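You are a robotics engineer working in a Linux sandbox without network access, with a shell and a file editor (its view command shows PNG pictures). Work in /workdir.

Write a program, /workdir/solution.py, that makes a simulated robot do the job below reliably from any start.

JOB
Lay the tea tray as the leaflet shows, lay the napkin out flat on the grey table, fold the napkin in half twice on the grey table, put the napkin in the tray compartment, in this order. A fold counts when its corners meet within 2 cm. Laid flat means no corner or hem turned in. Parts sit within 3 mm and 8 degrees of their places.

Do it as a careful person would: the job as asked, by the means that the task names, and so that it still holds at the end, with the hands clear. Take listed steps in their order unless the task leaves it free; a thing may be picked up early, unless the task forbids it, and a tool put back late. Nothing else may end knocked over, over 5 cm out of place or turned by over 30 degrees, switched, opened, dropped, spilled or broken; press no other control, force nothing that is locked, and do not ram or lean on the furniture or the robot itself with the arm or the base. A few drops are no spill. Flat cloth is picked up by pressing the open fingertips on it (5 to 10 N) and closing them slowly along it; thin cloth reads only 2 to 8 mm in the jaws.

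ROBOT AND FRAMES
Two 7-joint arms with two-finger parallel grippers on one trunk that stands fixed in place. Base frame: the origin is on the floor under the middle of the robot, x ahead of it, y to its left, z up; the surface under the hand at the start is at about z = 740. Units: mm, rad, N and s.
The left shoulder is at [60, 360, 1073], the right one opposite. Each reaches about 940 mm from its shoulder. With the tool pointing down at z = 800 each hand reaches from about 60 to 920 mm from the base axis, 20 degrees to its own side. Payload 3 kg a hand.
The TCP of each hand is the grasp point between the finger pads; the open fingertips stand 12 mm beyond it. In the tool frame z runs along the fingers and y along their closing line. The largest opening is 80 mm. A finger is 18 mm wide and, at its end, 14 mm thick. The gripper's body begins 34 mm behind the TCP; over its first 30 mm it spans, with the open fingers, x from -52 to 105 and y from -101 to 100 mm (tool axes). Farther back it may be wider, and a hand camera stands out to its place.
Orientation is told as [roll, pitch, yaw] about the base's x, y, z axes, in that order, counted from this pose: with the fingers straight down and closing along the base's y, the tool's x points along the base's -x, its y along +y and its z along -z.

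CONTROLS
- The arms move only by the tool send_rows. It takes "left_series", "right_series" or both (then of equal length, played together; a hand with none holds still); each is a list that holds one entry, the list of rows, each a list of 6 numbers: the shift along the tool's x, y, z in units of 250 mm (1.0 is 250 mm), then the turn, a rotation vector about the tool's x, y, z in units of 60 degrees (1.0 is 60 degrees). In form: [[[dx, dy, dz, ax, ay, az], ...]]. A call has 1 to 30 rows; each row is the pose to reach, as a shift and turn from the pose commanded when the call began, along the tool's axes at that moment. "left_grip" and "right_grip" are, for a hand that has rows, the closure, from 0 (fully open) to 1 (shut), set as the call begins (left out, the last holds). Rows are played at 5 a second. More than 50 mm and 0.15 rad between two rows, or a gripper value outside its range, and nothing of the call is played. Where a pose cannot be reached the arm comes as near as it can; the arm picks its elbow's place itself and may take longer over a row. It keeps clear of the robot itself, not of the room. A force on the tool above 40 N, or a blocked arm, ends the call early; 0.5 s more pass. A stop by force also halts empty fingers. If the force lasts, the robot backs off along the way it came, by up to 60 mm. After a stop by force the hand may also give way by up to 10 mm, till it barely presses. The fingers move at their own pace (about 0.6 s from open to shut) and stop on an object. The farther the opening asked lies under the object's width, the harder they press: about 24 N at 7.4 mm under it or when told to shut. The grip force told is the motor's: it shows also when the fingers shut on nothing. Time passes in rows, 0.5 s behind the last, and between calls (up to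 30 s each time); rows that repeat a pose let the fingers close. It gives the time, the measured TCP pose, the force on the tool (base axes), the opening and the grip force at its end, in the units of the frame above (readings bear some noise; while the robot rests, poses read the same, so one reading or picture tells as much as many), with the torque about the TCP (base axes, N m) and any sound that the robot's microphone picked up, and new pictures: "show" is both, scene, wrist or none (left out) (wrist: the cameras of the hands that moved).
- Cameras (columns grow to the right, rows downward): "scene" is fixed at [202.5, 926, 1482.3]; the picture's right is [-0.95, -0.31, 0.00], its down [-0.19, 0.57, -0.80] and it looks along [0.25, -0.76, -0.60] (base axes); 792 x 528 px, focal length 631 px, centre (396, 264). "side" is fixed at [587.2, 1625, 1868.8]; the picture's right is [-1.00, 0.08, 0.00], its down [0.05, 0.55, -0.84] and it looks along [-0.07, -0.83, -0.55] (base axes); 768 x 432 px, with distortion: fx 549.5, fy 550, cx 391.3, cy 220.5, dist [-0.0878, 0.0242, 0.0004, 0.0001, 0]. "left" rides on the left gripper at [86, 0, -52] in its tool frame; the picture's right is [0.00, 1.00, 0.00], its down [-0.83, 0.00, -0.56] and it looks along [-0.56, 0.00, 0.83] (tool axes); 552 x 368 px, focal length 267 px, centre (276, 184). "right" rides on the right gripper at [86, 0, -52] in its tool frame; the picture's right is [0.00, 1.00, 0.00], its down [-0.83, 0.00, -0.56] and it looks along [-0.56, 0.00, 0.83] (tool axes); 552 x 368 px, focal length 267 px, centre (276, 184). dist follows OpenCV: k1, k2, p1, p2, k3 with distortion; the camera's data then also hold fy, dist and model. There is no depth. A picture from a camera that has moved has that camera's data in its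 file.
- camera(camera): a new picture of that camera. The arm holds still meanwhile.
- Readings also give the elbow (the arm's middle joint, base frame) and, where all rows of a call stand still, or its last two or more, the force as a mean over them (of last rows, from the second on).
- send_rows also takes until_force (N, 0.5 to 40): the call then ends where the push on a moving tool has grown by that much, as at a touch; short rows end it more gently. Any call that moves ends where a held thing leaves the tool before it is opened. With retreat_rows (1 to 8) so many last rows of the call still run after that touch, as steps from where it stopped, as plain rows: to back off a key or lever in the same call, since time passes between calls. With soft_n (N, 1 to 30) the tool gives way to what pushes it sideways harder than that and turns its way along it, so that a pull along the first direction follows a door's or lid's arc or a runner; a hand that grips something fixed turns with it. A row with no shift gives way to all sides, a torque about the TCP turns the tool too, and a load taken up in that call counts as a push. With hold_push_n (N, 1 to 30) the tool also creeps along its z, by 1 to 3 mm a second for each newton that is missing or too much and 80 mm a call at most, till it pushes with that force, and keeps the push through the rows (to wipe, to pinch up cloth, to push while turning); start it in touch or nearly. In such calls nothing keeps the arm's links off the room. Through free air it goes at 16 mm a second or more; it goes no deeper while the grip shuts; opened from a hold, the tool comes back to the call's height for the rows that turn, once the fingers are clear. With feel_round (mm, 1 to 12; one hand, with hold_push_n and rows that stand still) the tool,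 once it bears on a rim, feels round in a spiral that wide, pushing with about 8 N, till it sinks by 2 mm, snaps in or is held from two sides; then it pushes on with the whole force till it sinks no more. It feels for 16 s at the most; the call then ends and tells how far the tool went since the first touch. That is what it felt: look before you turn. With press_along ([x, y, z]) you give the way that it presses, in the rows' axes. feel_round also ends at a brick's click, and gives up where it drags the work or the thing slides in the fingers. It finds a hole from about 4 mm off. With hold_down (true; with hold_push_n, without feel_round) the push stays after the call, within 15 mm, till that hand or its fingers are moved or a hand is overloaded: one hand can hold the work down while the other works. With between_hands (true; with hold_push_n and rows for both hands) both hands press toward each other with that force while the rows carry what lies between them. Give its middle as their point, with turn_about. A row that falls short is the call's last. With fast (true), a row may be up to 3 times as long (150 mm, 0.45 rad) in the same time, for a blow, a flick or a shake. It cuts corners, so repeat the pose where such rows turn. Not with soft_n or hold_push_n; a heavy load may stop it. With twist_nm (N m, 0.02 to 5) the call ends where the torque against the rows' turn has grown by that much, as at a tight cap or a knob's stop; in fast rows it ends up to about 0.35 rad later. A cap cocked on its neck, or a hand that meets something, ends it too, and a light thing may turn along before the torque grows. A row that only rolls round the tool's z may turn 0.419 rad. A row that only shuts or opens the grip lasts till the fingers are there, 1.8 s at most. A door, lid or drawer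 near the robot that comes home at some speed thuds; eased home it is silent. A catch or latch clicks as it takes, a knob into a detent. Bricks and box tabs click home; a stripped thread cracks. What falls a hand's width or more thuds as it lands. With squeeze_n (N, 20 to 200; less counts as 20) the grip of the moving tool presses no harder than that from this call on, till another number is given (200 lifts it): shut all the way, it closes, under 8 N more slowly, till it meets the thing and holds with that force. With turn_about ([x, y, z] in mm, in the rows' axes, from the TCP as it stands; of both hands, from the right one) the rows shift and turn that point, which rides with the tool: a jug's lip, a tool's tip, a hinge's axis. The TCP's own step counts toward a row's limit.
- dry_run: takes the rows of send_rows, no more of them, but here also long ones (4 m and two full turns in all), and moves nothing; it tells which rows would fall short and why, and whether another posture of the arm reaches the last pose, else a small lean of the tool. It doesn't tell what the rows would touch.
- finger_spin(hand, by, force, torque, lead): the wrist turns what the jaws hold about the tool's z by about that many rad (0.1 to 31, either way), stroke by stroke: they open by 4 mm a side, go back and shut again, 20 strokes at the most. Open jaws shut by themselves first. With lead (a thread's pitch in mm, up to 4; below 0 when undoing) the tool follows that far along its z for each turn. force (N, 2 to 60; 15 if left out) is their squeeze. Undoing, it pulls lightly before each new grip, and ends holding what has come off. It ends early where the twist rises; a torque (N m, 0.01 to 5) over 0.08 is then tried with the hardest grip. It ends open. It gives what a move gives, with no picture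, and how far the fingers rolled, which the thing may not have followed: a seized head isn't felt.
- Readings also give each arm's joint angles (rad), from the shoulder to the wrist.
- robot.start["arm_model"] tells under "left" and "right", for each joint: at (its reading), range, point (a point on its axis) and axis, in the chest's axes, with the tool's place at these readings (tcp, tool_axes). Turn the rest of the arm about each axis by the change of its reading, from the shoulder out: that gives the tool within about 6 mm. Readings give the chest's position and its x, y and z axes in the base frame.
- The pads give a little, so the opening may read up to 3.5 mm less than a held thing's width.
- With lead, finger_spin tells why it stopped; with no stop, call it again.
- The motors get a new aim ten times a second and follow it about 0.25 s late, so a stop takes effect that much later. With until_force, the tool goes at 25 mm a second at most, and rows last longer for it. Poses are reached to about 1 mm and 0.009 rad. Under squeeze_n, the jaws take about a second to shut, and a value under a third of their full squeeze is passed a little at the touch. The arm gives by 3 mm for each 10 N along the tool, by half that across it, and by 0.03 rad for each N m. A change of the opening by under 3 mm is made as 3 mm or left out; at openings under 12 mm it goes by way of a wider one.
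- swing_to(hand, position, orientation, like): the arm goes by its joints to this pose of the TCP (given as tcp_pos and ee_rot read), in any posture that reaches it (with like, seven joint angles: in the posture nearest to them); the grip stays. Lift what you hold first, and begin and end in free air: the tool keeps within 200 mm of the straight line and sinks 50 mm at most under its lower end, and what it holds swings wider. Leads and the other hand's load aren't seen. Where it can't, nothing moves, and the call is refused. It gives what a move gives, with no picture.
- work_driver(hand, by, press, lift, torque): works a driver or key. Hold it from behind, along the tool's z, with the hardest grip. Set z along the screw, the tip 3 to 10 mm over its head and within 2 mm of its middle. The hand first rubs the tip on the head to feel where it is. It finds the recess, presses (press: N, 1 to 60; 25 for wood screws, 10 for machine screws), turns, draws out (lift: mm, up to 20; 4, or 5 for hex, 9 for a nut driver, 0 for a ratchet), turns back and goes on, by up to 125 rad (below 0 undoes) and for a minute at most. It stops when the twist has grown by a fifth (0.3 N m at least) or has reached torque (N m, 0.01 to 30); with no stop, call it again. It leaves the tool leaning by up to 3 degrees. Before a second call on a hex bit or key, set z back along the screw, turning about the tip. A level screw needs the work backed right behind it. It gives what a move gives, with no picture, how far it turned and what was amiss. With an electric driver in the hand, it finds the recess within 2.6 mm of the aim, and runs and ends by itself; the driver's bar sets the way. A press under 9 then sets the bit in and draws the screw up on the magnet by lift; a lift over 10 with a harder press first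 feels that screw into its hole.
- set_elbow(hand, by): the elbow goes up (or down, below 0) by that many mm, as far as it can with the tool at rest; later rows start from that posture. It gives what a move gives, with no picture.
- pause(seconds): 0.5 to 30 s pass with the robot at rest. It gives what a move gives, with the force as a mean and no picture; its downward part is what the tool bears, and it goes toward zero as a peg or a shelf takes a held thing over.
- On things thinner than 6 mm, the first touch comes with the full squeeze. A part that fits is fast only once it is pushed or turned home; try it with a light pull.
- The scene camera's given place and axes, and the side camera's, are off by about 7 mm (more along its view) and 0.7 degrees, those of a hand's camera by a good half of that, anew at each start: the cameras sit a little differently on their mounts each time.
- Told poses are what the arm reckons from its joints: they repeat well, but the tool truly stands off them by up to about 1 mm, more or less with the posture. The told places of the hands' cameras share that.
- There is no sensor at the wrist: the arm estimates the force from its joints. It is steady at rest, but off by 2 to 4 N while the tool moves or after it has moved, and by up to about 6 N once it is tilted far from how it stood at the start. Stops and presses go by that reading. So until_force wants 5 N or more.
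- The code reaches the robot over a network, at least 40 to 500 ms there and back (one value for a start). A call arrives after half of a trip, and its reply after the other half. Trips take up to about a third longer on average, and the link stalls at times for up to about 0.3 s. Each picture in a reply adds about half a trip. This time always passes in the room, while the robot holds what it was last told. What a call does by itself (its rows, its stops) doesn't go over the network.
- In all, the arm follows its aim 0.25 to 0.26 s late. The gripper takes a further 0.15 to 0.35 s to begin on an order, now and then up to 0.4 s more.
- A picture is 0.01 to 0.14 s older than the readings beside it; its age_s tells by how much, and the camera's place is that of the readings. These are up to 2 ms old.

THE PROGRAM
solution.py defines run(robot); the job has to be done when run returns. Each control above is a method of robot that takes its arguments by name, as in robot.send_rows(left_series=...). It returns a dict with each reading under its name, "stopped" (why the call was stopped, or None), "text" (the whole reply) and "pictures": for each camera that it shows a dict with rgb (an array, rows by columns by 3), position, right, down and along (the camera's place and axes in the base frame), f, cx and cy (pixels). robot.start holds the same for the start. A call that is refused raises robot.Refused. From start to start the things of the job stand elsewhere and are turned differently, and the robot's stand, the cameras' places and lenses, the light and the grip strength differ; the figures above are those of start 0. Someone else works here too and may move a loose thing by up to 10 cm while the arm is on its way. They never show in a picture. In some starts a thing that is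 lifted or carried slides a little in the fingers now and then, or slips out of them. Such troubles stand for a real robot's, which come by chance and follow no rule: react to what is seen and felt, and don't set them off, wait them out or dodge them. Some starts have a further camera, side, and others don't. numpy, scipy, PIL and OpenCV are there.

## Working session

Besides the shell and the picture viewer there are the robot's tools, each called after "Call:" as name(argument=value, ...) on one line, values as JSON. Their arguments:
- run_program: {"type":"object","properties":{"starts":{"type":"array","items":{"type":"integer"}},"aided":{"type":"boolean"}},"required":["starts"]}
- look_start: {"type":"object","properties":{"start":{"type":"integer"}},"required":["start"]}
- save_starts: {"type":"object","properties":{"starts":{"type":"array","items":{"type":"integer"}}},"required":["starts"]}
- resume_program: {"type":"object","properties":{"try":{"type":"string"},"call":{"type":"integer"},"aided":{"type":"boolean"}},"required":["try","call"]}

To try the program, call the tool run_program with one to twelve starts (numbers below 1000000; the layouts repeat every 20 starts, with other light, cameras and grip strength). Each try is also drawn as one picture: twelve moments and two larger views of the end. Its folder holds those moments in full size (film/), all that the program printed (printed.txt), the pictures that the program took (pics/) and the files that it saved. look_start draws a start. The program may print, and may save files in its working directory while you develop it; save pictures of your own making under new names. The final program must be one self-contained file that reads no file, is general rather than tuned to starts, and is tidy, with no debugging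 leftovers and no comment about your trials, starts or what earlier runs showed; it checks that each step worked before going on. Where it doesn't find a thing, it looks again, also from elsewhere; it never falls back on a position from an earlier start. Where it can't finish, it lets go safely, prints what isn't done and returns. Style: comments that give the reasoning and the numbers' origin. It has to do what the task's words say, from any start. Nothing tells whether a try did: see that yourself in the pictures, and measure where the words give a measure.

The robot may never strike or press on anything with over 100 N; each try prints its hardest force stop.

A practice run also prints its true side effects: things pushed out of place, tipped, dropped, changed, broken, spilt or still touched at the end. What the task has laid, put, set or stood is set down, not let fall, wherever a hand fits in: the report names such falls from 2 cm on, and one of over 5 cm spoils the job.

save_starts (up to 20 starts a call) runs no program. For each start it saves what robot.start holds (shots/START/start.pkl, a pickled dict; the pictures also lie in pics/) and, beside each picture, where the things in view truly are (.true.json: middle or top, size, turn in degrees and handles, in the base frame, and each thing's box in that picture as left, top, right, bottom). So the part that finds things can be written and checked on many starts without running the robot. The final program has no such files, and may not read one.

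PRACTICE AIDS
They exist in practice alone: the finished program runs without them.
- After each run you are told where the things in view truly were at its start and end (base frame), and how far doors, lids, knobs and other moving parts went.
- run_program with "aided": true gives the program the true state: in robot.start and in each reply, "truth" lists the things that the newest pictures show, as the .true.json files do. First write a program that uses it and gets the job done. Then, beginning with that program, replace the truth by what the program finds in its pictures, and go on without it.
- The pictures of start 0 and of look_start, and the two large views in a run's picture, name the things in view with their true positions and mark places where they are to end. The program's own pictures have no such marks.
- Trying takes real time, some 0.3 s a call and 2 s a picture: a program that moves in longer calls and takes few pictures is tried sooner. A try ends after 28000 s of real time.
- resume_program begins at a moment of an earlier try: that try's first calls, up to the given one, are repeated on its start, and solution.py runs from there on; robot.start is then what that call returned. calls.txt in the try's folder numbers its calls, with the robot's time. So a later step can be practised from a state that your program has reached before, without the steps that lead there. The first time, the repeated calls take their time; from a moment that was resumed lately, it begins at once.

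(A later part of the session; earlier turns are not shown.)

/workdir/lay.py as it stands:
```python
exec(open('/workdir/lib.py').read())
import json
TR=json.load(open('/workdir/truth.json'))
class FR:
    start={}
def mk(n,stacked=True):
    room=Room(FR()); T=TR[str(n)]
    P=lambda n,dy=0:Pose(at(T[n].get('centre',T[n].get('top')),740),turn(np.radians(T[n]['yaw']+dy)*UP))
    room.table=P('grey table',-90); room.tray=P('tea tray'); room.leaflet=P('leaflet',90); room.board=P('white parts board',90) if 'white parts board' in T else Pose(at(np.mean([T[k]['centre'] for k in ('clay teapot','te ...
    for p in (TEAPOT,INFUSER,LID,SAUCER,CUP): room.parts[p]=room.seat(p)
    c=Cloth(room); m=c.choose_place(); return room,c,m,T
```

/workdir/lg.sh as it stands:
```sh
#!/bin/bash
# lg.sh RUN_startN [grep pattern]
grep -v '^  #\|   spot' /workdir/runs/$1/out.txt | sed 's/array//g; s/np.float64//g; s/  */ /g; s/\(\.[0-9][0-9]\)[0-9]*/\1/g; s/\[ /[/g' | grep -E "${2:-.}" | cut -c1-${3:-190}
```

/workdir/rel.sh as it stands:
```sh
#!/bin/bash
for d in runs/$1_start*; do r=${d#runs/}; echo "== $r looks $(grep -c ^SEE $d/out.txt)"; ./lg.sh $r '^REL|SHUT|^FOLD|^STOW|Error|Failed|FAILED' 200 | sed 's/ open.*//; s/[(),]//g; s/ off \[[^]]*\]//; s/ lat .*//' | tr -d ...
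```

Call:
run_program(starts=[52,53,54,56,58,51,55,43,40,47,49,44], aided=true)

```text
start 52: the program ran to its end; ended at 672 s after 288 calls; force stops 0; side effects: none; picture: runs/122_start52/film.png
truly, at the start (base frame, mm): tea tray middle [502.0, -114.0, 752.0], turned -54.0 degrees; clay teapot middle [607.0, 414.0, 779.0], turned 92.0 degrees; tea infuser middle [565.0, 594.0, 764.0], turned -18.0 degrees; teapot lid middle [502.0, 471.0, 763.0], turned 125.0 degrees; cup saucer middle [410.0, 405.0, 756.0], turned 7.0 degrees; tea cup middle [451.0, 585.0, 763.0], turned -4.0 degrees; napkin middle [521.0, 111.0, 762.0], its own corners [[441.0, 86.0, 741.0], [476.0, 185.0, 741.0], [568.0, 174.0, 746.0], [552.0, 5.0, 757.0]], 23% lying open; grey table top [635.0, 108.0, 740.0], turned 90.0 degrees; tray compartment top [457.0, -147.0, 748.0], turned -54.0 degrees; white parts board middle [511.0, 468.0, 744.0], turned -90.0 degrees; leaflet middle [837.0, 39.0, 873.0], turned -85.0 degrees
truly, at the end (base frame, mm): tea tray middle [502.0, -114.0, 752.0], turned -54.0 degrees; clay teapot middle [560.0, -17.0, 779.0], turned -54.0 degrees; tea infuser middle [565.0, 594.0, 764.0], turned -18.0 degrees; teapot lid middle [502.0, 471.0, 763.0], turned 125.0 degrees; cup saucer middle [409.0, 389.0, 756.0], turned -10.0 degrees; tea cup middle [451.0, 585.0, 763.0], turned -4.0 degrees; napkin middle [524.0, 198.0, 756.0], its own corners [[445.0, 181.0, 741.0], [467.0, 268.0, 742.0], [584.0, 260.0, 742.0], [564.0, 80.0, 742.0]], 25% lying open; grey table top [635.0, 108.0, 740.0], turned 90.0 degrees; white parts board middle [511.0, 468.0, 744.0], turned -91.0 degrees
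truly, parts that move: pizza box left back ear turns from 90 (shut) to 0 (open) degrees: 0 at the start, 0 to 0 on the way, 0 at the end; pizza box left lid wing turns from 90 (shut) to 0 (open) degrees: 0 at the start, 0 to 0 on the way, 0 at the end
Not done: the infuser is not in its place: it is not where the fingers came to take it

start 53: the program ran to its end; ended at 662 s after 322 calls; force stops 0; side effects: none; picture: runs/122_start53/film.png
truly, at the start (base frame, mm): tea tray middle [512.0, -479.0, 752.0], turned 5.0 degrees; clay teapot middle [593.0, 273.0, 776.0], turned 35.0 degrees; tea infuser middle [342.0, 188.0, 773.0], turned 162.0 degrees; teapot lid middle [436.0, 341.0, 761.0], turned -153.0 degrees; cup saucer middle [319.0, 268.0, 756.0], turned -97.0 degrees; tea cup middle [321.0, 371.0, 763.0], turned -172.0 degrees; napkin middle [526.0, -53.0, 757.0], its own corners [[439.0, -66.0, 741.0], [486.0, 32.0, 741.0], [578.0, 22.0, 747.0], [536.0, -169.0, 741.0]], 26% lying open; grey table top [585.0, -92.0, 740.0], turned 90.0 degrees; tray compartment top [516.0, -534.0, 748.0], turned 5.0 degrees; leaflet middle [770.0, -33.0, 873.0], turned -93.0 degrees
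truly, at the end (base frame, mm): tea tray middle [512.0, -479.0, 752.0], turned 5.0 degrees; clay teapot middle [460.0, -379.0, 779.0], turned 6.0 degrees; tea infuser middle [460.0, -379.0, 795.0], turned 109.0 degrees; teapot lid middle [461.0, -378.0, 828.0], turned 157.0 degrees; cup saucer middle [319.0, 268.0, 756.0], turned -97.0 degrees; tea cup middle [321.0, 371.0, 763.0], turned -172.0 degrees; napkin middle [526.0, -53.0, 757.0], its own corners [[439.0, -66.0, 741.0], [486.0, 32.0, 741.0], [578.0, 22.0, 747.0], [536.0, -169.0, 741.0]], 26% lying open; grey table top [585.0, -92.0, 740.0], turned 90.0 degrees; tray compartment top [516.0, -534.0, 748.0], turned 5.0 degrees; leaflet middle [770.0, -33.0, 873.0], turned -93.0 degrees; white parts board middle [435.0, 242.0, 744.0], turned -95.0 degrees
Not done: the saucer is not in its place: it is no longer where it was seen

start 54: the program ran to its end; ended at 964 s after 627 calls; force stops 0; side effects: none; picture: runs/122_start54/film.png
truly, at the start (base frame, mm): tea tray middle [461.0, -254.0, 752.0], turned -140.0 degrees; clay teapot middle [557.0, 378.0, 776.0], turned 45.0 degrees; tea infuser middle [435.0, 451.0, 773.0], turned -4.0 degrees; teapot lid middle [304.0, 462.0, 763.0], turned -14.0 degrees; cup saucer middle [357.0, 383.0, 756.0], turned 85.0 degrees; tea cup middle [306.0, 591.0, 762.0], turned 98.0 degrees; napkin middle [465.0, 148.0, 761.0], its own corners [[376.0, 139.0, 741.0], [393.0, 242.0, 741.0], [484.0, 214.0, 741.0], [492.0, 15.0, 741.0]], 28% lying open; grey table top [585.0, 108.0, 740.0], turned 90.0 degrees; tray compartment top [426.0, -212.0, 748.0], turned -140.0 degrees; leaflet middle [822.0, 89.0, 873.0], turned -90.0 degrees
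truly, at the end (base frame, mm): tea tray middle [461.0, -254.0, 752.0], turned -140.0 degrees; clay teapot middle [562.0, -307.0, 779.0], turned -139.0 degrees; tea infuser middle [563.0, -307.0, 795.0], turned -106.0 degrees; teapot lid middle [563.0, -307.0, 828.0], turned -173.0 degrees; cup saucer middle [473.0, -381.0, 756.0], turned -28.0 degrees; tea cup middle [474.0, -381.0, 776.0], turned -168.0 degrees; napkin middle [448.0, -224.0, 757.0], its own corners [[534.0, -220.0, 750.0], [537.0, -227.0, 752.0], [525.0, -241.0, 753.0], [525.0, -243.0, 749.0]], 22% lying open; grey table top [585.0, 108.0, 740.0], turned 90.0 degrees; tray compartment top [426.0, -212.0, 748.0], turned -140.0 degrees; white parts board middle [437.0, 476.0, 744.0], turned -86.0 degrees
truly, parts that move: pizza box left lid wing turns from 90 (shut) to 0 (open) degrees: 0 at the start, 0 to 0 on the way, 0 at the end; pizza box lid turns from 90 (shut) to 0 (open) degrees: 0 at the start, 0 to 0 on the way, 0 at the end

start 56: the program ran to its end; ended at 1356 s after 850 calls; force stops 3, the hardest at 40 N; side effects: none; picture: runs/122_start56/film.png
truly, at the start (base frame, mm): tea tray middle [548.0, -278.0, 752.0], turned -83.0 degrees; clay teapot middle [599.0, 439.0, 779.0], turned -78.0 degrees; tea infuser middle [478.0, 567.0, 764.0], turned -96.0 degrees; teapot lid middle [487.0, 422.0, 763.0], turned 174.0 degrees; cup saucer middle [339.0, 409.0, 753.0], turned -19.0 degrees; tea cup middle [400.0, 524.0, 769.0], turned 75.0 degrees; napkin middle [521.0, 157.0, 758.0], its own corners [[442.0, 133.0, 741.0], [479.0, 235.0, 741.0], [588.0, 213.0, 741.0], [569.0, 46.0, 741.0]], 23% lying open; grey table top [635.0, 108.0, 740.0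], turned 90.0 degrees; tray compartment top [494.0, -285.0, 748.0], turned -83.0 degrees; leaflet middle [762.0, 125.0, 873.0], turned -90.0 degrees; white parts board middle [496.0, 441.0, 744.0], turned -97.0 degrees
truly, at the end (base frame, mm): tea tray middle [548.0, -278.0, 752.0], turned -83.0 degrees; clay teapot middle [646.0, -223.0, 779.0], turned -82.0 degrees; tea infuser middle [646.0, -223.0, 795.0], turned 30.0 degrees; teapot lid middle [647.0, -223.0, 828.0], turned 91.0 degrees; cup saucer middle [661.0, -339.0, 756.0], turned -118.0 degrees; tea cup middle [661.0, -338.0, 776.0], turned -28.0 degrees; napkin middle [477.0, 35.0, 741.0], its own corners [[309.0, -121.0, 741.0], [325.0, 199.0, 741.0], [647.0, 189.0, 741.0], [586.0, -74.0, 741.0]], 96% lying open; grey table top [635.0, 108.0, 740.0], turned 90.0 degrees; tray compartment top [494.0, -285.0, 748.0], turned -83.0 degrees; leaflet middle [762.0, 125.0, 873.0], turned -90.0 degrees; white parts board middle [496.0, 441.0, 744.0], turned -97.0 degrees
truly, parts that move: pizza box left back ear turns from 90 (shut) to 0 (open) degrees: 0 at the start, 0 to 0 on the way, 0 at the end; pizza box left lid wing turns from 90 (shut) to 0 (open) degrees: 0 at the start, 0 to 0 on the way, 0 at the end
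Not done: the napkin does not lie flat

start 58: the program ran to its end; ended at 531 s after 272 calls; force stops 0; side effects: none; picture: runs/122_start58/film.png
truly, at the start (base frame, mm): tea tray middle [530.0, -303.0, 752.0], turned 163.0 degrees; clay teapot middle [626.0, 449.0, 779.0], turned -149.0 degrees; tea infuser middle [468.0, 487.0, 773.0], turned -1.0 degrees; teapot lid middle [492.0, 337.0, 763.0], turned 88.0 degrees; cup saucer middle [415.0, 356.0, 756.0], turned -87.0 degrees; tea cup middle [337.0, 418.0, 763.0], turned -44.0 degrees; napkin middle [519.0, 101.0, 761.0], its own corners [[427.0, 98.0, 741.0], [463.0, 197.0, 741.0], [544.0, 165.0, 741.0], [595.0, -29.0, 741.0]], 28% lying open; grey table top [635.0, 58.0, 740.0], turned 90.0 degrees; tray compartment top [546.0, -250.0, 748.0], turned 163.0 degrees; leaflet middle [842.0, 113.0, 873.0], turned -84.0 degrees; white parts board middle [510.0, 406.0, 744.0], turned -87.0 degrees
truly, at the end (base frame, mm): tea tray middle [530.0, -303.0, 752.0], turned 163.0 degrees; clay teapot middle [539.0, -415.0, 779.0], turned 164.0 degrees; tea infuser middle [468.0, 487.0, 773.0], turned -1.0 degrees; teapot lid middle [492.0, 337.0, 763.0], turned 88.0 degrees; cup saucer middle [415.0, 356.0, 756.0], turned -87.0 degrees; tea cup middle [337.0, 418.0, 763.0], turned -44.0 degrees; napkin middle [519.0, 101.0, 761.0], its own corners [[427.0, 98.0, 741.0], [463.0, 197.0, 741.0], [544.0, 165.0, 741.0], [595.0, -29.0, 741.0]], 28% lying open; grey table top [635.0, 58.0, 740.0], turned 90.0 degrees; tray compartment top [546.0, -250.0, 748.0], turned 163.0 degrees; leaflet middle [904.0, 37.0, 873.0], turned -90.0 degrees; white parts board middle [510.0, 406.0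, 744.0], turned -87.0 degrees
truly, parts that move: pizza box left lid wing turns from 90 (shut) to 0 (open) degrees: 0 at the start, 0 to 0 on the way, 0 at the end; pizza box left back ear turns from 90 (shut) to 0 (open) degrees: 0 at the start, 0 to 0 on the way, 0 at the end
Not done: the infuser is not in its place: it is not where the fingers came to take it

start 51: the program ran to its end; ended at 1737 s after 877 calls; force stops 1, the hardest at 40 N; side effects: none; picture: runs/122_start51/film.png
truly, at the start (base frame, mm): tea tray middle [508.0, -182.0, 752.0], turned 118.0 degrees; clay teapot middle [625.0, 333.0, 777.0], turned 77.0 degrees; tea infuser middle [584.0, 501.0, 773.0], turned -174.0 degrees; teapot lid middle [458.0, 317.0, 761.0], turned -103.0 degrees; cup saucer middle [378.0, 374.0, 756.0], turned -90.0 degrees; tea cup middle [367.0, 500.0, 769.0], turned -32.0 degrees; napkin middle [575.0, 106.0, 763.0], its own corners [[494.0, 90.0, 741.0], [553.0, 168.0, 742.0], [643.0, 160.0, 741.0], [620.0, -22.0, 741.0]], 25% lying open; tray compartment top [557.0, -156.0, 748.0], turned 118.0 degrees; white parts board middle [477.0, 417.0, 744.0], turned -90.0 degrees; leaflet middle [844.0, -5.0, 873.0], turned -87.0 degrees
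truly, at the end (base frame, mm): tea tray middle [508.0, -182.0, 752.0], turned 118.0 degrees; clay teapot middle [436.0, -268.0, 779.0], turned 120.0 degrees; tea infuser middle [437.0, -267.0, 795.0], turned 95.0 degrees; teapot lid middle [438.0, -267.0, 828.0], turned -131.0 degrees; cup saucer middle [381.0, -167.0, 756.0], turned 171.0 degrees; tea cup middle [381.0, -166.0, 776.0], turned -122.0 degrees; napkin middle [565.0, 207.0, 742.0], its own corners [[422.0, 29.0, 741.0], [396.0, 348.0, 741.0], [701.0, 317.0, 741.0], [738.0, 79.0, 741.0]], 89% lying open; grey table top [635.0, 58.0, 740.0], turned 90.0 degrees; tray compartment top [557.0, -156.0, 748.0], turned 118.0 degrees; white parts board middle [476.0, 468.0, 744.0], turned -90.0 degrees; leaflet middle [849.0, -5.0, 873.0], turned -88.0 degrees
truly, parts that move: pizza box left lid wing turns from 90 (shut) to 0 (open) degrees: 0 at the start, 0 to 0 on the way, 0 at the end; pizza box left back ear turns from 90 (shut) to 0 (open) degrees: 0 at the start, 0 to 0 on the way, 0 at the end; pizza box left front ear turns from 90 (shut) to 0 (open) degrees: 0 at the start, 0 to 0 on the way, 0 at the end
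Not done: the napkin does not lie flat

start 55: the program ran to its end; ended at 1347 s after 701 calls; force stops 1, the hardest at 40 N; side effects: none; picture: runs/122_start55/film.png
truly, at the start (base frame, mm): tea tray middle [543.0, -220.0, 752.0], turned 27.0 degrees; clay teapot middle [643.0, 421.0, 779.0], turned 1.0 degrees; tea infuser middle [507.0, 497.0, 773.0], turned -94.0 degrees; teapot lid middle [518.0, 345.0, 761.0], turned 13.0 degrees; cup saucer middle [430.0, 351.0, 756.0], turned 11.0 degrees; tea cup middle [414.0, 512.0, 769.0], turned -64.0 degrees; napkin middle [566.0, 38.0, 761.0], its own corners [[479.0, 20.0, 741.0], [519.0, 121.0, 741.0], [591.0, 111.0, 741.0], [595.0, -98.0, 766.0]], 28% lying open; grey table top [635.0, 58.0, 740.0], turned 90.0 degrees; tray compartment top [567.0, -269.0, 748.0], turned 27.0 degrees; white parts board middle [525.0, 446.0, 744.0], turned -80.0 degrees; leaflet middle [855.0, 0.0, 873.0], turned -94.0 degrees
truly, at the end (base frame, mm): tea tray middle [543.0, -220.0, 752.0], turned 27.0 degrees; clay teapot middle [458.0, -144.0, 779.0], turned 23.0 degrees; tea infuser middle [458.0, -144.0, 795.0], turned -170.0 degrees; teapot lid middle [458.0, -143.0, 828.0], turned -81.0 degrees; cup saucer middle [561.0, -94.0, 756.0], turned -90.0 degrees; tea cup middle [561.0, -94.0, 776.0], turned 175.0 degrees; napkin middle [614.0, -281.0, 759.0], its own corners [[683.0, -297.0, 749.0], [675.0, -301.0, 767.0], [676.0, -308.0, 759.0], [636.0, -291.0, 748.0]], 20% lying open; grey table top [635.0, 58.0, 740.0], turned 90.0 degrees; tray compartment top [567.0, -269.0, 748.0], turned 27.0 degrees; white parts board middle [525.0, 447.0, 744.0], turned -80.0 degrees

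start 43: the program ran to its end; ended at 521 s after 251 calls; force stops 0; side effects: none; picture: runs/122_start43/film.png
truly, at the start (base frame, mm): tea tray middle [483.0, -212.0, 752.0], turned -173.0 degrees; clay teapot middle [591.0, 406.0, 779.0], turned -15.0 degrees; tea infuser middle [464.0, 343.0, 773.0], turned 162.0 degrees; teapot lid middle [561.0, 522.0, 761.0], turned -18.0 degrees; cup saucer middle [360.0, 383.0, 756.0], turned 175.0 degrees; tea cup middle [359.0, 509.0, 769.0], turned 139.0 degrees; napkin middle [467.0, 115.0, 760.0], its own corners [[383.0, 98.0, 741.0], [424.0, 194.0, 741.0], [499.0, 193.0, 741.0], [505.0, 2.0, 741.0]], 25% lying open; grey table top [585.0, 58.0, 740.0], turned 90.0 degrees; tray compartment top [476.0, -158.0, 748.0], turned -173.0 degrees; leaflet middle [790.0, 18.0, 873.0], turned -89.0 degrees; white parts board middle [473.0, 427.0, 744.0], turned -93.0 degrees
truly, at the end (base frame, mm): tea tray middle [483.0, -212.0, 752.0], turned -173.0 degrees; clay teapot middle [540.0, -311.0, 779.0], turned -172.0 degrees; tea infuser middle [464.0, 343.0, 773.0], turned 162.0 degrees; teapot lid middle [561.0, 522.0, 761.0], turned -18.0 degrees; cup saucer middle [360.0, 383.0, 756.0], turned 175.0 degrees; tea cup middle [359.0, 509.0, 769.0], turned 139.0 degrees; napkin middle [467.0, 115.0, 760.0], its own corners [[383.0, 98.0, 741.0], [424.0, 194.0, 741.0], [499.0, 193.0, 741.0], [505.0, 2.0, 741.0]], 25% lying open; grey table top [585.0, 58.0, 740.0], turned 90.0 degrees; tray compartment top [476.0, -158.0, 748.0], turned -173.0 degrees; white parts board middle [473.0, 427.0, 744.0], turned -93.0 degrees
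truly, parts that move: pizza box left lid wing turns from 90 (shut) to 0 (open) degrees: 0 at the start, 0 to 0 on the way, 0 at the end; pizza box lid turns from 90 (shut) to 0 (open) degrees: 0 at the start, 0 to 0 on the way, 0 at the end
Not done: the infuser is not in its place: it is not where the fingers came to take it

start 40: the program ran to its end; ended at 1134 s after 590 calls; force stops 5, the hardest at 51 N; side effects: none; picture: runs/122_start40/film.png
truly, at the start (base frame, mm): tea tray middle [492.0, -178.0, 752.0], turned -89.0 degrees; clay teapot middle [611.0, 402.0, 779.0], turned -172.0 degrees; tea infuser middle [497.0, 480.0, 773.0], turned -85.0 degrees; teapot lid middle [504.0, 396.0, 763.0], turned -85.0 degrees; cup saucer middle [372.0, 362.0, 754.0], turned -96.0 degrees; tea cup middle [591.0, 510.0, 769.0], turned 16.0 degrees; napkin middle [588.0, 84.0, 757.0], its own corners [[500.0, 81.0, 741.0], [551.0, 176.0, 741.0], [639.0, 157.0, 741.0], [620.0, -52.0, 741.0]], 27% lying open; grey table top [635.0, 58.0, 740.0], turned 90.0 degrees; tray compartment top [437.0, -179.0, 748.0], turned -89.0 degrees; leaflet middle [835.0, 147.0, 873.0], turned -86.0 degrees; white parts board middle [515.0, 439.0, 744.0], turned -85.0 degrees
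truly, at the end (base frame, mm): tea tray middle [492.0, -178.0, 752.0], turned -89.0 degrees; clay teapot middle [595.0, -134.0, 779.0], turned -89.0 degrees; tea infuser middle [595.0, -133.0, 795.0], turned 175.0 degrees; teapot lid middle [595.0, -132.0, 828.0], turned -50.0 degrees; cup saucer middle [372.0, 362.0, 754.0], turned -95.0 degrees; tea cup middle [591.0, 510.0, 769.0], turned 15.0 degrees; napkin middle [588.0, 84.0, 757.0], its own corners [[500.0, 81.0, 741.0], [551.0, 176.0, 741.0], [639.0, 157.0, 741.0], [620.0, -52.0, 741.0]], 27% lying open; tray compartment top [437.0, -179.0, 748.0], turned -89.0 degrees; white parts board middle [515.0, 439.0, 744.0], turned -85.0 degrees; leaflet middle [835.0, 147.0, 873.0], turned -86.0 degrees
truly, parts that move: pizza box left lid wing turns from 90 (shut) to 0 (open) degrees: 0 at the start, 0 to 0 on the way, 0 at the end; pizza box left back ear turns from 90 (shut) to 0 (open) degrees: 0 at the start, 0 to 0 on the way, 0 at the end
Not done: the saucer is not in its place: it is no longer where it was seen

start 47: the program ran to its end; ended at 757 s after 418 calls; force stops 21, the hardest at 74 N; side effects: none; picture: runs/122_start47/film.png
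truly, at the start (base frame, mm): tea tray middle [424.0, -111.0, 752.0], turned 0.0 degrees; clay teapot middle [549.0, 509.0, 779.0], turned 75.0 degrees; tea infuser middle [470.0, 407.0, 773.0], turned 103.0 degrees; teapot lid middle [398.0, 429.0, 763.0], turned -111.0 degrees; cup saucer middle [320.0, 457.0, 756.0], turned -111.0 degrees; tea cup middle [325.0, 556.0, 769.0], turned -178.0 degrees; napkin middle [521.0, 91.0, 763.0], its own corners [[422.0, 74.0, 741.0], [471.0, 165.0, 741.0], [547.0, 147.0, 742.0], [569.0, -15.0, 745.0]], 24% lying open; grey table top [585.0, 108.0, 740.0], turned 90.0 degrees; tray compartment top [424.0, -166.0, 748.0], turned 0.0 degrees; leaflet middle [743.0, 181.0, 873.0], turned -86.0 degrees; white parts board middle [427.0, 463.0, 744.0], turned -111.0 degrees
truly, at the end (base frame, mm): tea tray middle [424.0, -111.0, 752.0], turned 0.0 degrees; clay teapot middle [382.0, -7.0, 779.0], turned 2.0 degrees; tea infuser middle [382.0, -6.0, 795.0], turned 66.0 degrees; teapot lid middle [382.0, -4.0, 828.0], turned 159.0 degrees; cup saucer middle [320.0, 457.0, 756.0], turned -111.0 degrees; tea cup middle [325.0, 556.0, 769.0], turned -178.0 degrees; napkin middle [519.0, 144.0, 756.0], its own corners [[418.0, 136.0, 741.0], [467.0, 211.0, 741.0], [552.0, 200.0, 744.0], [551.0, 36.0, 744.0]], 25% lying open; grey table top [585.0, 108.0, 740.0], turned 90.0 degrees; tray compartment top [424.0, -166.0, 748.0], turned 0.0 degrees; white parts board middle [427.0, 463.0, 744.0], turned -111.0 degrees; leaflet middle [743.0, 181.0, 873.0], turned -86.0 degrees
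truly, parts that move: pizza box left lid wing turns from 90 (shut) to 0 (open) degrees: 0 at the start, 0 to 0 on the way, 0 at the end; pizza box left back ear turns from 90 (shut) to 0 (open) degrees: 0 at the start, 0 to 0 on the way, 0 at the end; pizza box lid turns from 90 (shut) to 0 (open) degrees: 0 at the start, 0 to 0 on the way, 0 at the end; pizza box left side turns from 90 (shut) to 0 (open) degrees: 0 at the start, 0 to 0 on the way, 0 at the end
Not done: the saucer is not in its place: it is no longer where it was seen

start 49: the program ran to its end; ended at 621 s after 294 calls; force stops 0; side effects: none; picture: runs/122_start49/film.png
truly, at the start (base frame, mm): tea tray middle [555.0, -164.0, 752.0], turned -9.0 degrees; clay teapot middle [640.0, 440.0, 779.0], turned -161.0 degrees; tea infuser middle [505.0, 494.0, 773.0], turned -93.0 degrees; teapot lid middle [504.0, 364.0, 763.0], turned -95.0 degrees; cup saucer middle [394.0, 376.0, 756.0], turned -177.0 degrees; tea cup middle [344.0, 508.0, 761.0], turned 109.0 degrees; napkin middle [533.0, 80.0, 761.0], its own corners [[443.0, 61.0, 741.0], [469.0, 163.0, 741.0], [546.0, 149.0, 742.0], [555.0, -34.0, 749.0]], 26% lying open; grey table top [635.0, 58.0, 740.0], turned 90.0 degrees; tray compartment top [547.0, -218.0, 748.0], turned -9.0 degrees; white parts board middle [523.0, 405.0, 744.0], turned -95.0 degrees; leaflet middle [827.0, -10.0, 873.0], turned -92.0 degrees
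truly, at the end (base frame, mm): tea tray middle [555.0, -164.0, 752.0], turned -9.0 degrees; clay teapot middle [530.0, -56.0, 779.0], turned -10.0 degrees; tea infuser middle [505.0, 494.0, 773.0], turned -93.0 degrees; teapot lid middle [504.0, 364.0, 763.0], turned -95.0 degrees; cup saucer middle [394.0, 376.0, 756.0], turned -177.0 degrees; tea cup middle [344.0, 508.0, 761.0], turned 109.0 degrees; napkin middle [532.0, 139.0, 757.0], its own corners [[442.0, 78.0, 741.0], [437.0, 194.0, 741.0], [551.0, 227.0, 744.0], [563.0, 20.0, 741.0]], 29% lying open; grey table top [635.0, 58.0, 740.0], turned 90.0 degrees; tray compartment top [547.0, -218.0, 748.0], turned -9.0 degrees; white parts board middle [523.0, 405.0, 744.0], turned -95.0 degrees
Not done: the infuser is not in its place: it is not where the fingers came to take it

start 44: the program ran to its end; ended at 932 s after 498 calls; force stops 1, the hardest at 40 N; side effects: none; picture: runs/122_start44/film.png
truly, at the start (base frame, mm): tea tray middle [487.0, -267.0, 752.0], turned -155.0 degrees; clay teapot middle [574.0, 445.0, 779.0], turned -70.0 degrees; tea infuser middle [434.0, 510.0, 773.0], turned -89.0 degrees; teapot lid middle [435.0, 426.0, 763.0], turned -89.0 degrees; cup saucer middle [319.0, 388.0, 756.0], turned 29.0 degrees; tea cup middle [351.0, 514.0, 769.0], turned -89.0 degrees; napkin middle [508.0, 66.0, 761.0], its own corners [[414.0, 42.0, 741.0], [453.0, 141.0, 741.0], [524.0, 125.0, 743.0], [541.0, -47.0, 741.0]], 28% lying open; grey table top [585.0, 58.0, 740.0], turned 90.0 degrees; tray compartment top [464.0, -217.0, 748.0], turned -155.0 degrees; leaflet middle [809.0, 93.0, 873.0], turned -90.0 degrees; white parts board middle [449.0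, 469.0, 744.0], turned -89.0 degrees
truly, at the end (base frame, mm): tea tray middle [487.0, -267.0, 752.0], turned -155.0 degrees; clay teapot middle [571.0, -342.0, 779.0], turned -153.0 degrees; tea infuser middle [573.0, -342.0, 795.0], turned 162.0 degrees; teapot lid middle [573.0, -343.0, 828.0], turned 157.0 degrees; cup saucer middle [467.0, -393.0, 756.0], turned -10.0 degrees; tea cup middle [468.0, -393.0, 776.0], turned 90.0 degrees; napkin middle [504.0, -227.0, 759.0], its own corners [[570.0, -241.0, 749.0], [576.0, -239.0, 749.0], [570.0, -248.0, 754.0], [563.0, -252.0, 749.0]], 19% lying open; grey table top [585.0, 58.0, 740.0], turned 90.0 degrees; tray compartment top [464.0, -217.0, 748.0], turned -155.0 degrees; white parts board middle [449.0, 469.0, 744.0], turned -89.0 degrees
truly, parts that move: pizza box left lid wing turns from 90 (shut) to 0 (open) degrees: 0 at the start, 0 to 0 on the way, 0 at the end; pizza box left back ear turns from 90 (shut) to 0 (open) degrees: 0 at the start, 0 to 0 on the way, 0 at the end; pizza box left front ear turns from 90 (shut) to 0 (open) degrees: 0 at the start, 0 to 0 on the way, 0 at the end; pizza box lid turns from 90 (shut) to 0 (open) degrees: 0 at the start, 0 to 0 on the way, 0 at the end
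```

```bash
cd /workdir; ./lg.sh 122_start43 'infuser|NEAR|FAILED' 150 | head -14; echo; ./lg.sh 122_start52 'infuser|NEAR|FAILED' 150 | sed -n 4,12p; echo;  for n in 53 40 47; do echo == $n; ./lg.sh 122_start$n 'saucer|FAILED' 150 | head -9; done; ./rel.sh 122 | grep -A3 -E "start(54|55|44)"
```

```text
FOUND infuser 0.79 @[360 388 776] err[-103.9 45.1 2.9] t33.2/0
NEAR 50 0.95 [-0.2 0.4 0.1]
NEAR 0 0.99 [-0.1 0.4 0.2]
NEAR 0 0.74 [-0.5 0.4 0.1]
NEAR 50 0.94 [0.2 0.1 0.1]
NEAR 0 0.89 [0.5 -0.2 0.4]
NEAR 0 0.57 [1.1 -0.4 0.1]
INSPECT left infuser 0.63 @[354 378 782] err[-110.1 35. 9. ] t160.5/0
PLAN infuser ('left', ([330., 26., 740.])) -29.1 ((-2.21), ([0.4, 0.4]), (1.69))
NEAR 50 0.32 [3.3 -2.1 -0.1]
NEAR 0 0.34 [7.5 5.9 3.4]
FAILED it is not where the fingers came to take it
FOUND infuser 0.83 @[364 382 774] err[-100.3 39.4 0.9] t170.0/0
INSPECT left infuser 0.61 @[355 382 774] err[-108.6 38.6 1.1] t160.5/0

NEAR 0 0.76 [-0.1 0.5 0.2]
NEAR 50 0.99 [-0.2 0.2 0.2]
NEAR 0 0.97 [0.3 -0.2 0.6]
NEAR 0 0.74 [1. -0.5 0.1]
INSPECT left infuser 0.62 @[403 403 778] err[-161.5 -190.5 13.6] t157.3/80
PLAN infuser ('left', ([354., 170., 740.])) -28.9 ((-2.95), ([0.5, 0.1]), (2.31))
NEAR 50 0.36 [5. 2.2 2.1]
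NEAR 0 0.29 [4.5 1.3 1.6]
FAILED it is not where the fingers came to take it

== 53
FOUND saucer 0.03 @[770 -278 753] err[450.6 -546.4 -3.1] t31.0/0
FOUND saucer 0.00 @[707 -361 754] err[388.1 -628.7 -2.3] t34.0/0
FOUND saucer 0.01 @[715 -347 749] err[396.4 -615. -7.1] t171.2/0
FOUND saucer 0.00 @[699 -335 748] err[379.8 -603.2 -7.7] t166.9/0
FOUND saucer 0.11 @[658 -423 751] err[339. -690.9 -5.3] t0.0/0
FOUND saucer 0.01 @[680 -317 756] err[361.1 -585.4 -0.4] t33.5/0
FOUND saucer 0.01 @[686 -326 755] err[366.9 -593.6 -1. ] t28.0/0
FOUND saucer 0.54 @[467 -273 753] err[147.7 -541.4 -3.1] t14.0/0
INSPECT right saucer 0.15 @[375 -341 758] err[56.3 -609. 1.8] t33.6/0
== 40
FOUND saucer 0.41 @[269 -210 759] err[-102.9 -572.2 4.5] t25.7/18
FOUND saucer 0.43 @[266 -209 754] err[-105.9 -571.2 0.2] t24.5/18
FOUND saucer 0.39 @[266 -209 754] err[-105.8 -570.8 0.4] t26.4/17
FOUND saucer 0.40 @[269 -210 758] err[-103.3 -572.3 4.2] t23.1/17
FOUND saucer 0.39 @[265 -209 753] err[-107. -571.3 -1.3] t21.0/17
FOUND saucer 0.42 @[282 -237 755] err[-89.7 -599.3 0.8] t42.2/17
FAILED it is not where the fingers came to take it
FOUND saucer 0.47 @[285 -238 759] err[-87.2 -599.8 5.4] t42.3/17
FOUND saucer 0.41 @[265 -209 752] err[-107.1 -570.9 -1.8] t22.0/17
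== 47
FOUND saucer 0.00 @[656 462 754] err[336.5 5.4 -1.7] t0.0/0
FOUND saucer 0.00 @[660 477 747] err[340.3 20.4 -9.2] t166.0/0
FOUND saucer 0.02 @[642 533 747] err[321.8 75.7 -9.2] t166.3/0
FOUND saucer 0.01 @[639 545 756] err[319.3 88.2 0.2] t29.1/0
FOUND saucer 0.03 @[648 461 752] err[327.6 4. -3.7] t21.4/0
FOUND saucer 0.00 @[700 475 755] err[379.6 18.4 -1.2] t13.0/0
FAILED it is not where the fingers came to take it
FOUND saucer 0.02 @[643 539 748] err[322.7 82. -8.4] t165.7/0
FOUND saucer 0.00 @[721 479 755] err[401. 22.2 -1.1] t30.3/0
== 122_start44 looks 9
F 1 lean [0.13 0.0] twist -1.1 0 0 len 298 lead 178.4 SHUT0 [163 163 -160 -156] SHUT [r l] w [1.8 1.8] draw [-15 -23 17 19] REL1 [5 -2] [5 -4] 
F 2 lean [0.13 0.28] twist -0.45 0 0 len 141 lead -153.6 SHUT0 [163 -161 -165 161] SHUT [r l] w [2.8 2.1] draw [-31 29 33 -30] REL back [6 5 -3 -7] side [-4 -4 6 2] max 15 top 765 
S 0.55 bite [65.2 64.6 68.2 62.5] [13.2 12.4 -0.7 -1.3] SHUT0 [65 64 68 62] SHUT [r] w [3.5] draw [-37 -38 -37 -39] REL back [1 -4 -1 4] side [4 8 -3 -9] max 18 top 803 
--
== 122_start54 looks 16
F 1 lean [0.13 0.0] twist -1.1 0 0 len 295 lead -179.7 SHUT0 [162 160 -157 -157] SHUT [r l] w [1.8 4.9] draw [-19 -21 15 13] REL1 [2 -2] [4 0] 
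F 2 lean [0.28 0.13] twist -0.49 0 0 len 139 lead -151.9 SHUT0 [162 -164 -164 159] SHUT [r l] w [2.3 2.3] draw [-22 22 29 -23] REL back [13 9 -8 -13] side [-7 -5 7 6] max 29 top 769 
S 0.65 bite [69.8 68.2 63.8 59.4] [2.9 -1.3 -21.6 -24.3] SHUT0 [68 66 62 58] SHUT [l] w [5.2] draw [-35 -34 -32 -26] REL back [-3 -6 5 4] side [13 6 -9 -11] max 25 top 799 
== 122_start55 looks 19
FAILED it is not where the fingers came to take it FAILED it slipped out of the fingers FAILED it slipped out of the fingers FAILED the hands do not get down to the napkin 
F 1 lean [0.13 0.28] twist -0.9 0 0 len 304 lead 177.9 SHUT0 [167 160 -157 -159] SHUT [r l] w [4.5 1.9] draw [-21 -20 13 17] REL1 [3 -5] [8 1] 
F 2 lean [0.28 0.13] twist -0.69 0 0 len 138 lead -144.9 SHUT0 [164 -163 -162 158] SHUT [r l] w [3.2 2.6] draw [-28 30 30 -26] REL back [7 -4 1 -3] side [1 -9 3 5] max 17 top 760 
```

```bash
cd /workdir && cat src/things.py; cat rp.py
```

```text
# ---------------------------------------------------------------- the things and their measures
# All in mm, taken from close-up pictures of the things. Each frame has its origin
# in the middle of the thing's underside.

TABLE_HALF, BOARD_HALF, TRAY_HALF, LEAFLET_HALF = vec(345, 637), vec(140, 90), vec(120, 162), vec(96, 210)
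BOARD_TOP, TRAY_FLOOR, TRAY_RIM, TRAY_WALL, LEAFLET_TOP = 8.0, 8.0, 24.0, 5.75, 265.0
BIG_RING, SMALL_RING, COMPARTMENT = vec(-43, 104.1, TRAY_FLOOR), vec(74.2, 104.1, TRAY_FLOOR), vec(0, -55, TRAY_FLOOR)
COMPARTMENT_HALF, DIVIDER_Y = vec(113, 100), 52.0


def tray_edges(view, pose):
    eye, edges = local(pose, view.camera.p), []
    for outward, distance, ends in sides(TRAY_HALF):
        # From outside a wall its foot is the tray's outline, from inside its top.
        edges.append(line_edges(view, pose, *ends + UP * TRAY_RIM * (eye @ outward < distance), outward, WARM, 16))
        if eye @ outward < distance - 40:
            edges.append(line_edges(view, pose, *ends + UP * TRAY_RIM - outward * TRAY_WALL, -outward, LIGHT, 16))
    for (centre, radius), side in itertools.product(((BIG_RING, 30.3), (SMALL_RING, 24.25)), (-1, 1)):
        edges.append(circle_edges(view, pose, centre + 3 * UP, radius - 2.85 * side, side, WARM))
    return edges


def board_edges(view, pose):
    return [line_edges(view, pose, *ends + UP * BOARD_TOP, outward, LIGHT, 30) for outward, _, ends in sides(BOARD_HALF)]


def pad_edges(view, pose):
    """The outline of the dark pads of the fully open fingers, in the tool frame."""
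    corners = vec([9.5, 40, 8.7], [9.5, 48.9, 8.7], [9.5, 48.9, -5.2], [-9.5, 48.9, -5.2], [-9.5, 40, -5.2])
    edges = []
    for pad in (corners, corners * vec(1, -1, 1)):
        edges += [line_edges(view, pose, 0.9 * a + 0.1 * b, 0.1 * a + 0.9 * b, 0.1 * (pad.mean(0) - (a + b) / 2), LIGHT, 9)
                  for a, b in zip(pad, pad[1:])]
    return edges


def turned(*profile):
    """Points of a convex piece made on the wheel, from its (radius, height) pairs."""
    return np.vstack([circle(radius, z) for radius, z in profile])


def tube(*stations):
    """Points of a tube along (x, height, radius) stations in the plane y = 0."""
    stations = vec(*stations)
    line = np.insert(stations[:, :2], 1, 0, axis=1)
    spokes = circle(1.0, 0.0, 12)
    return np.vstack([point + radius * (spokes[:, :1] * np.cross(way, [0, 1, 0]) + spokes[:, 1:2] * vec(0, 1, 0))
                      for point, way, radius in zip(line, unit(np.gradient(line, axis=0)), stations[:, 2])])


class Part:
    """A piece of the tea set as a union of convex pieces, of which the first goes into its seat.

    rims: radius and height of circles that show from above; tilts: the other angles at which it can come to rest;
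    holds: its width and height where the pads can take it, and how far off its axis the tool is then, least and most.
    """

    def __init__(self, name, colour, channel, pieces, rims, tilts, holds):
        self.name, self.colour, self.channel, self.pieces = name, colour, channel, pieces
        self.rims, self.holds, self.tilts = rims, holds, tilts
        self.points = np.vstack(pieces)
        self.middle = UP * self.points[:, 2].max() / 2

    def edges(self, view, pose, skip=0):
        pixels = [view.project(apply(pose, piece)) for piece in self.pieces]
        hulls = [cv2.convexHull(p.astype(np.float32), returnPoints=False)[:, 0] for p in pixels]
        corners = [p[hull] for p, hull in zip(pixels, hulls)]
        steps = [np.roll(c, -1, 0) - c for c in corners]
        normals = [-across(unit(step)) for step in steps]
        spacing = max(norm(step).sum() for step in steps) / 56
        kept = []
        for k in range(skip, len(hulls)):
            walked = np.concatenate([[0], np.cumsum(norm(steps[k]))])
            share, index = np.modf(np.interp(np.arange(0, walked[-1] - 0.01, spacing), walked, np.arange(len(walked))))
            index, ring = index.astype(int), self.pieces[k][hulls[k]]
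            points = ring[index] + share[:, None] * (np.roll(ring, -1, 0) - ring)[index]
            seen, free = view.project(apply(pose, points)), np.ones(len(points), bool)
            for other in set(range(len(hulls))) - {k}:
                free &= (seen @ normals[other].T - np.sum(corners[other] * normals[other], 1)).max(1) > 1
            kept.append((points[free], normals[k][index[free]]))
        edges = [Edges(*map(np.vstack, zip(*kept)), self.channel)]
        return edges + [circle_edges(view, pose, z * UP, radius, -1, ANY)
                        for radius, z in self.rims if unit(local(pose, view.camera.p) - z * UP)[2] > 0.25]

    def seated_edges(self, view, pose):
        return self.edges(view, pose, skip=1)

    def hide(self, view, pose):
        for piece in self.pieces:
            view.hide(apply(pose, piece))


TEAPOT = Part("teapot", "clay", CLAY, [
    turned((25.5, 0), (25.5, 5)),
    turned((25.5, 5), (32.7, 12), (36.5, 24), (36.8, 31), (35.5, 40), (31.3, 50), (26.4, 55.5)),
    turned((26.4, 55.5), (26.4, 62)),
    tube((33, 47.5, 3.5), (46, 49.5, 3.5), (54, 48.5, 3.5), (59, 42.5, 3.5), (60, 35.5, 3.5), (59, 27.5, 3.5),
         (54, 21.5, 3.5), (48, 19.5, 3.5), (36, 18.5, 3.5)),
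    tube((-36, 27.5, 7.4), (-50.5, 35.6, 5.5)),
    tube((-50.5, 35.6, 5.5), (-60, 56, 3.8))], rims=[(22.3, 62)], tilts=(88,),
    holds=[(74, 31, 0, 0)])  # too tall for the palm to be pitched over it
INFUSER = Part("infuser", "steel", ANY, [
    turned((18.7, 0), (19.8, 2), (21.3, 40)),
    turned((26.6, 40.5), (26.6, 49.5))], rims=[(18.2, 49.5), (26.6, 49.5)], tilts=(80, 180),
    holds=[(51, 51, 0, 99), (41, 16, 108, 234)])
LID = Part("lid", "clay", CLAY, [
    turned((16.4, 0), (16.4, 7)),
    turned((26.4, 8), (26.4, 9.8), (6.3, 16.5)),
    turned((6.3, 16.5), (7.9, 27), (5.9, 31))], rims=[(5.9, 31)], tilts=(135,),
    holds=[(16, 28, 0, 36), (53, 9, 81, 189)])
SAUCER = Part("saucer", "black", DARK, [
    turned((20, 0), (20, 4)),
    turned((20, 4), (28.4, 10.8), (28.9, 16))], rims=[(15.9, 9.4)], tilts=(180,),
    holds=[(57, 16, 0, 54), (57, 3, 126, 234)])
CUP = Part("cup", "green", GREEN, [
    turned((14.4, 0), (14.4, 6)),
    turned((14.4, 6), (22.4, 17), (26, 42))], rims=[(22.8, 42)], tilts=(65, 85, 180),
    holds=[(50, 35, 0, 108), (48, 22, 117, 234)])

# The leaflet's steps in their order: what each part goes on (None: the tray) and where it then stands on that.
SEATS = {TEAPOT: (None, BIG_RING), INFUSER: (TEAPOT, 22 * UP), LID: (INFUSER, 43 * UP),
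         SAUCER: (None, SMALL_RING), CUP: (SAUCER, 7 * UP)}


# ---------------------------------------------------------------- finding the things

# How far a fit may go from its first guess: shifts in mm, then turns in rad.
FREE = vec(10, 10, 10, 0.3, 0.3, 0.3)
UPRIGHT = vec(10, 10, 10, 1e-5, 1e-5, 0.3)
LEVEL = vec(30, 30, 1e-3, 1e-5, 1e-5, 0.2)


def tilt_of(pose):
    return norm(lean_of(pose.R[:, 2]))


def upright(part, pose):
    R = tipped(lean_of(pose.R[:, 2])).T @ pose.R
    return Pose(apply(pose, part.middle) - part.middle, R)


def rough_mount(picture):
    """How far the camera is off its told place, by where the open fingers' pads show."""
    view, steps = View(picture, np.zeros(6)), np.linspace(-12, 12, 21)
    _, pads = scan([view], view.tool, pad_edges, box(steps, steps, 1.5 * steps) @ view.told.R.T, over=5)
    return np.concatenate([(view.tool.p - pads.p) @ view.told.R, np.zeros(3)])


def fine_mount(pictures, mount, pose, model):
    """The camera's mount and a level thing's pose that together explain the thing and the pads in all pictures."""
    views, bare = [View(picture, mount).hide_fingers(80) for picture in pictures], [View(p, mount) for p in pictures[-2:]]
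    unknown = np.concatenate([np.zeros(6), mount])
    for reach in (10, 7, 4, 2, 2):
        for view in views + bare:
            view.camera = nudged(view.told, unknown[6:])
        thing = edge_misfit(views, [nudged(pose, unknown[:6])] * len(views), model, reach)
        pads = edge_misfit(bare, [view.tool for view in bare], pad_edges, min(reach, 5))

        def misses(x):
            return np.concatenate([thing([nudged(pose, x[:6])] * len(views), [nudged(v.told, x[6:]) for v in views]),
                                   pads([view.tool for view in bare], [nudged(v.told, x[6:]) for v in bare])])
        # The mounts are told to be off by about 4 mm, more along the view, and 0.4 degrees.
        unknown = solve(misses, unknown, np.concatenate([LEVEL, vec(4, 4, 6, 0.007, 0.007, 0.007)]), reach)
    return unknown[6:], nudged(pose, unknown[:6])


def rest_attitudes(part):
    """Ways the part may lie: upright, propped on the board's edge (about 22 degrees), or tipped over."""
    bearings = np.radians(np.arange(0, 360, 15))
    if part is TEAPOT:
        return [turn(b * UP) @ turn([np.radians(roll), 0, 0]) for roll in (0, 88, -88) for b in bearings]
    return [tipped(np.radians(tilt) * heading(b)) for tilt in (0, 22, *part.tilts)
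            for b in bearings[::{0: 24, 22: 3, 180: 24}.get(tilt, 1)]]


def likeness(views, pose, part, model=None):
    """How well the pictures bear out the part at this pose, by its edges and its colour (0 to 1)."""
    borne, shown = agreement(views, pose, model or part.edges)
    body = apply(pose, part.pieces[1])
    areas = [view.covered_by(body) & view.clear for view in views]

    def share(colour):
        return sum((view.colour(colour) & area).sum() for view, area in zip(views, areas)) / (np.sum(areas) + 1)
    coloured = share(part.colour)
    if part is INFUSER:  # grey but for what its side mirrors, and at least a sixth of it glints
        coloured = min(3 * coloured, 0.5) * np.interp(share("grey"), (0.4, 0.8), (0, 1))
    return borne * min(1.0, coloured / 0.5) * min(1.0, shown / 0.3)


def settle(views, part, guesses, ground):
    """Fits the part from each guess; gives the best (likeness, pose). ground(points) is the height of what is under them."""
    scale = np.mean([view.focal / norm(view.camera.p - guesses[0].p) for view in views])  # px a mm

    def fitted(guess, freedom=FREE):
        pose = fit(views, guess, part.edges, freedom, (3 + 4 * scale, 2 + 2 * scale, 3, 2))
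        points = apply(pose, part.points)
        # A disc has the same outline either way up, but the wrong way up it would float.
        gap = abs(np.min(points[:, 2] - ground(points)))
        return likeness(views, pose, part) * np.interp(gap, (3, 9), (1, 0.8)) * (0.93 if pose.R[2, 2] < -0.3 else 1), pose

    score, pose = max(map(fitted, guesses), key=first)
    if score < 0.85:
        tips = [compose(pose, Pose(part.middle - R @ part.middle, R)) for R in map(tipped, circle(0.22, 0, 6))]
        score, pose = max((score, pose), *map(fitted, tips), key=first)
    if tilt_of(pose) < 0.35:
        # A small tilt hardly shows from above, so it has to fit clearly better than none.
        level_score, level = fitted(upright(part, pose), UPRIGHT)
        if level_score > (0.9 if len(views) > 1 else 0.8) * score:
            return level_score, level
    return score, pose


def recognise(views, part, spot, ground):
    """The best (likeness, pose) of the part within 20 mm of a spot on the table."""
    guesses = []
    scale = np.mean([view.focal / norm(view.camera.p - at(spot, TABLE)) for view in views])
    for R in rest_attitudes(part):
        pose = Pose(at(spot - (R @ part.middle)[:2], ground(spot) - (part.points @ R[2]).min()), R)
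        guesses.append(scan(views, pose, part.edges, grid((20, 20), 4), over=2 + 4 * scale))
    return settle(views, part, [pose for _, pose in guesses[:1] + sorted(guesses[1:], key=first)[-6:]], ground)


def find_part(views, part, chart, allowed, ground):
    """Tries the spots where the part's colour gathers, the strongest first."""
    evidence = ndimage.gaussian_filter(chart.share(views, part.colour, TABLE + BOARD_TOP + part.middle[2]) * allowed,
                                       15 / chart.cell)
    best = (0.0, None)
    for _ in range(5):
        spot = chart.points[np.unravel_index(evidence.argmax(), evidence.shape)]
        if evidence.max() < 0.1 or best[0] > 0.7:
            break
        evidence[norm(chart.points - spot) < 45] = 0
        near = sorted((view for view in views if view.shows(at(spot + circle(25, 0, 8)[:, :2], TABLE + 25)).mean() > 0.4),
                      key=lambda view: norm(view.camera.p - at(spot, TABLE)))[:3]
        if near:
            best = max(best, recognise(near, part, spot, ground), key=first)
            dbg("   spot", part.name, spot, best[0])
    return best
exec(open('/workdir/lay.py').read())
import re
NAMES={TEAPOT:'clay teapot',INFUSER:'tea infuser',LID:'teapot lid',SAUCER:'cup saucer',CUP:'tea cup'}
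PARTS={p.name:p for p in NAMES}
class Rp:
    def __init__(s,run,n):
        s.d=f'/workdir/runs/{run}_start{n}'; s.out=open(s.d+'/out.txt').read()
        s.L={int(a.split()[0][1:]):b for a,b in pickle.load(open(s.d+'/log.pkl','rb'))}
        room=s.room=Room(FR()); T=s.T=TR[str(n%20)]
        P=lambda n,dy=0:Pose(at(T[n].get('centre',T[n].get('top')),740),turn(np.radians(T[n]['yaw']+dy)*UP))
        room.table=P('grey table',-90); room.tray=P('tea tray'); room.leaflet=P('leaflet',90)
        if 'white parts board' not in T: T['white parts board']=next(t for r in s.L.values() for t in r['truth'] or [] if t['name']=='white parts board')
        room.board=P('white parts board',90)
        for l in s.out.split('\n'):
            if l.startswith('MOUNT'): room.mount[l.split()[1]]=vec(*re.search(r'\[(.*?)\]',l).group(1).split())/[1,1,1,57,57,57]
    def view(s,k):
        (h,p),=s.L[k]['pictures'].items(); v=View(p,s.room.mount[h]).hide_fingers(s.L[k]['state'][h+'_width']); v.hide(s.room.leaflet_points()); return v
    def truth(s,k,name):
        for j in sorted(s.L,reverse=True):
            if j<=k:
                for t in s.L[j]['truth'] or []:
                    if t['name']==name: return t
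    def events(s,word):
        cams=[]
        for l in s.out.split('\n'):
            if ' camera ' in l: cams.append(int(l.split()[0][1:]))
            if l.startswith(word): yield l,list(cams)
```

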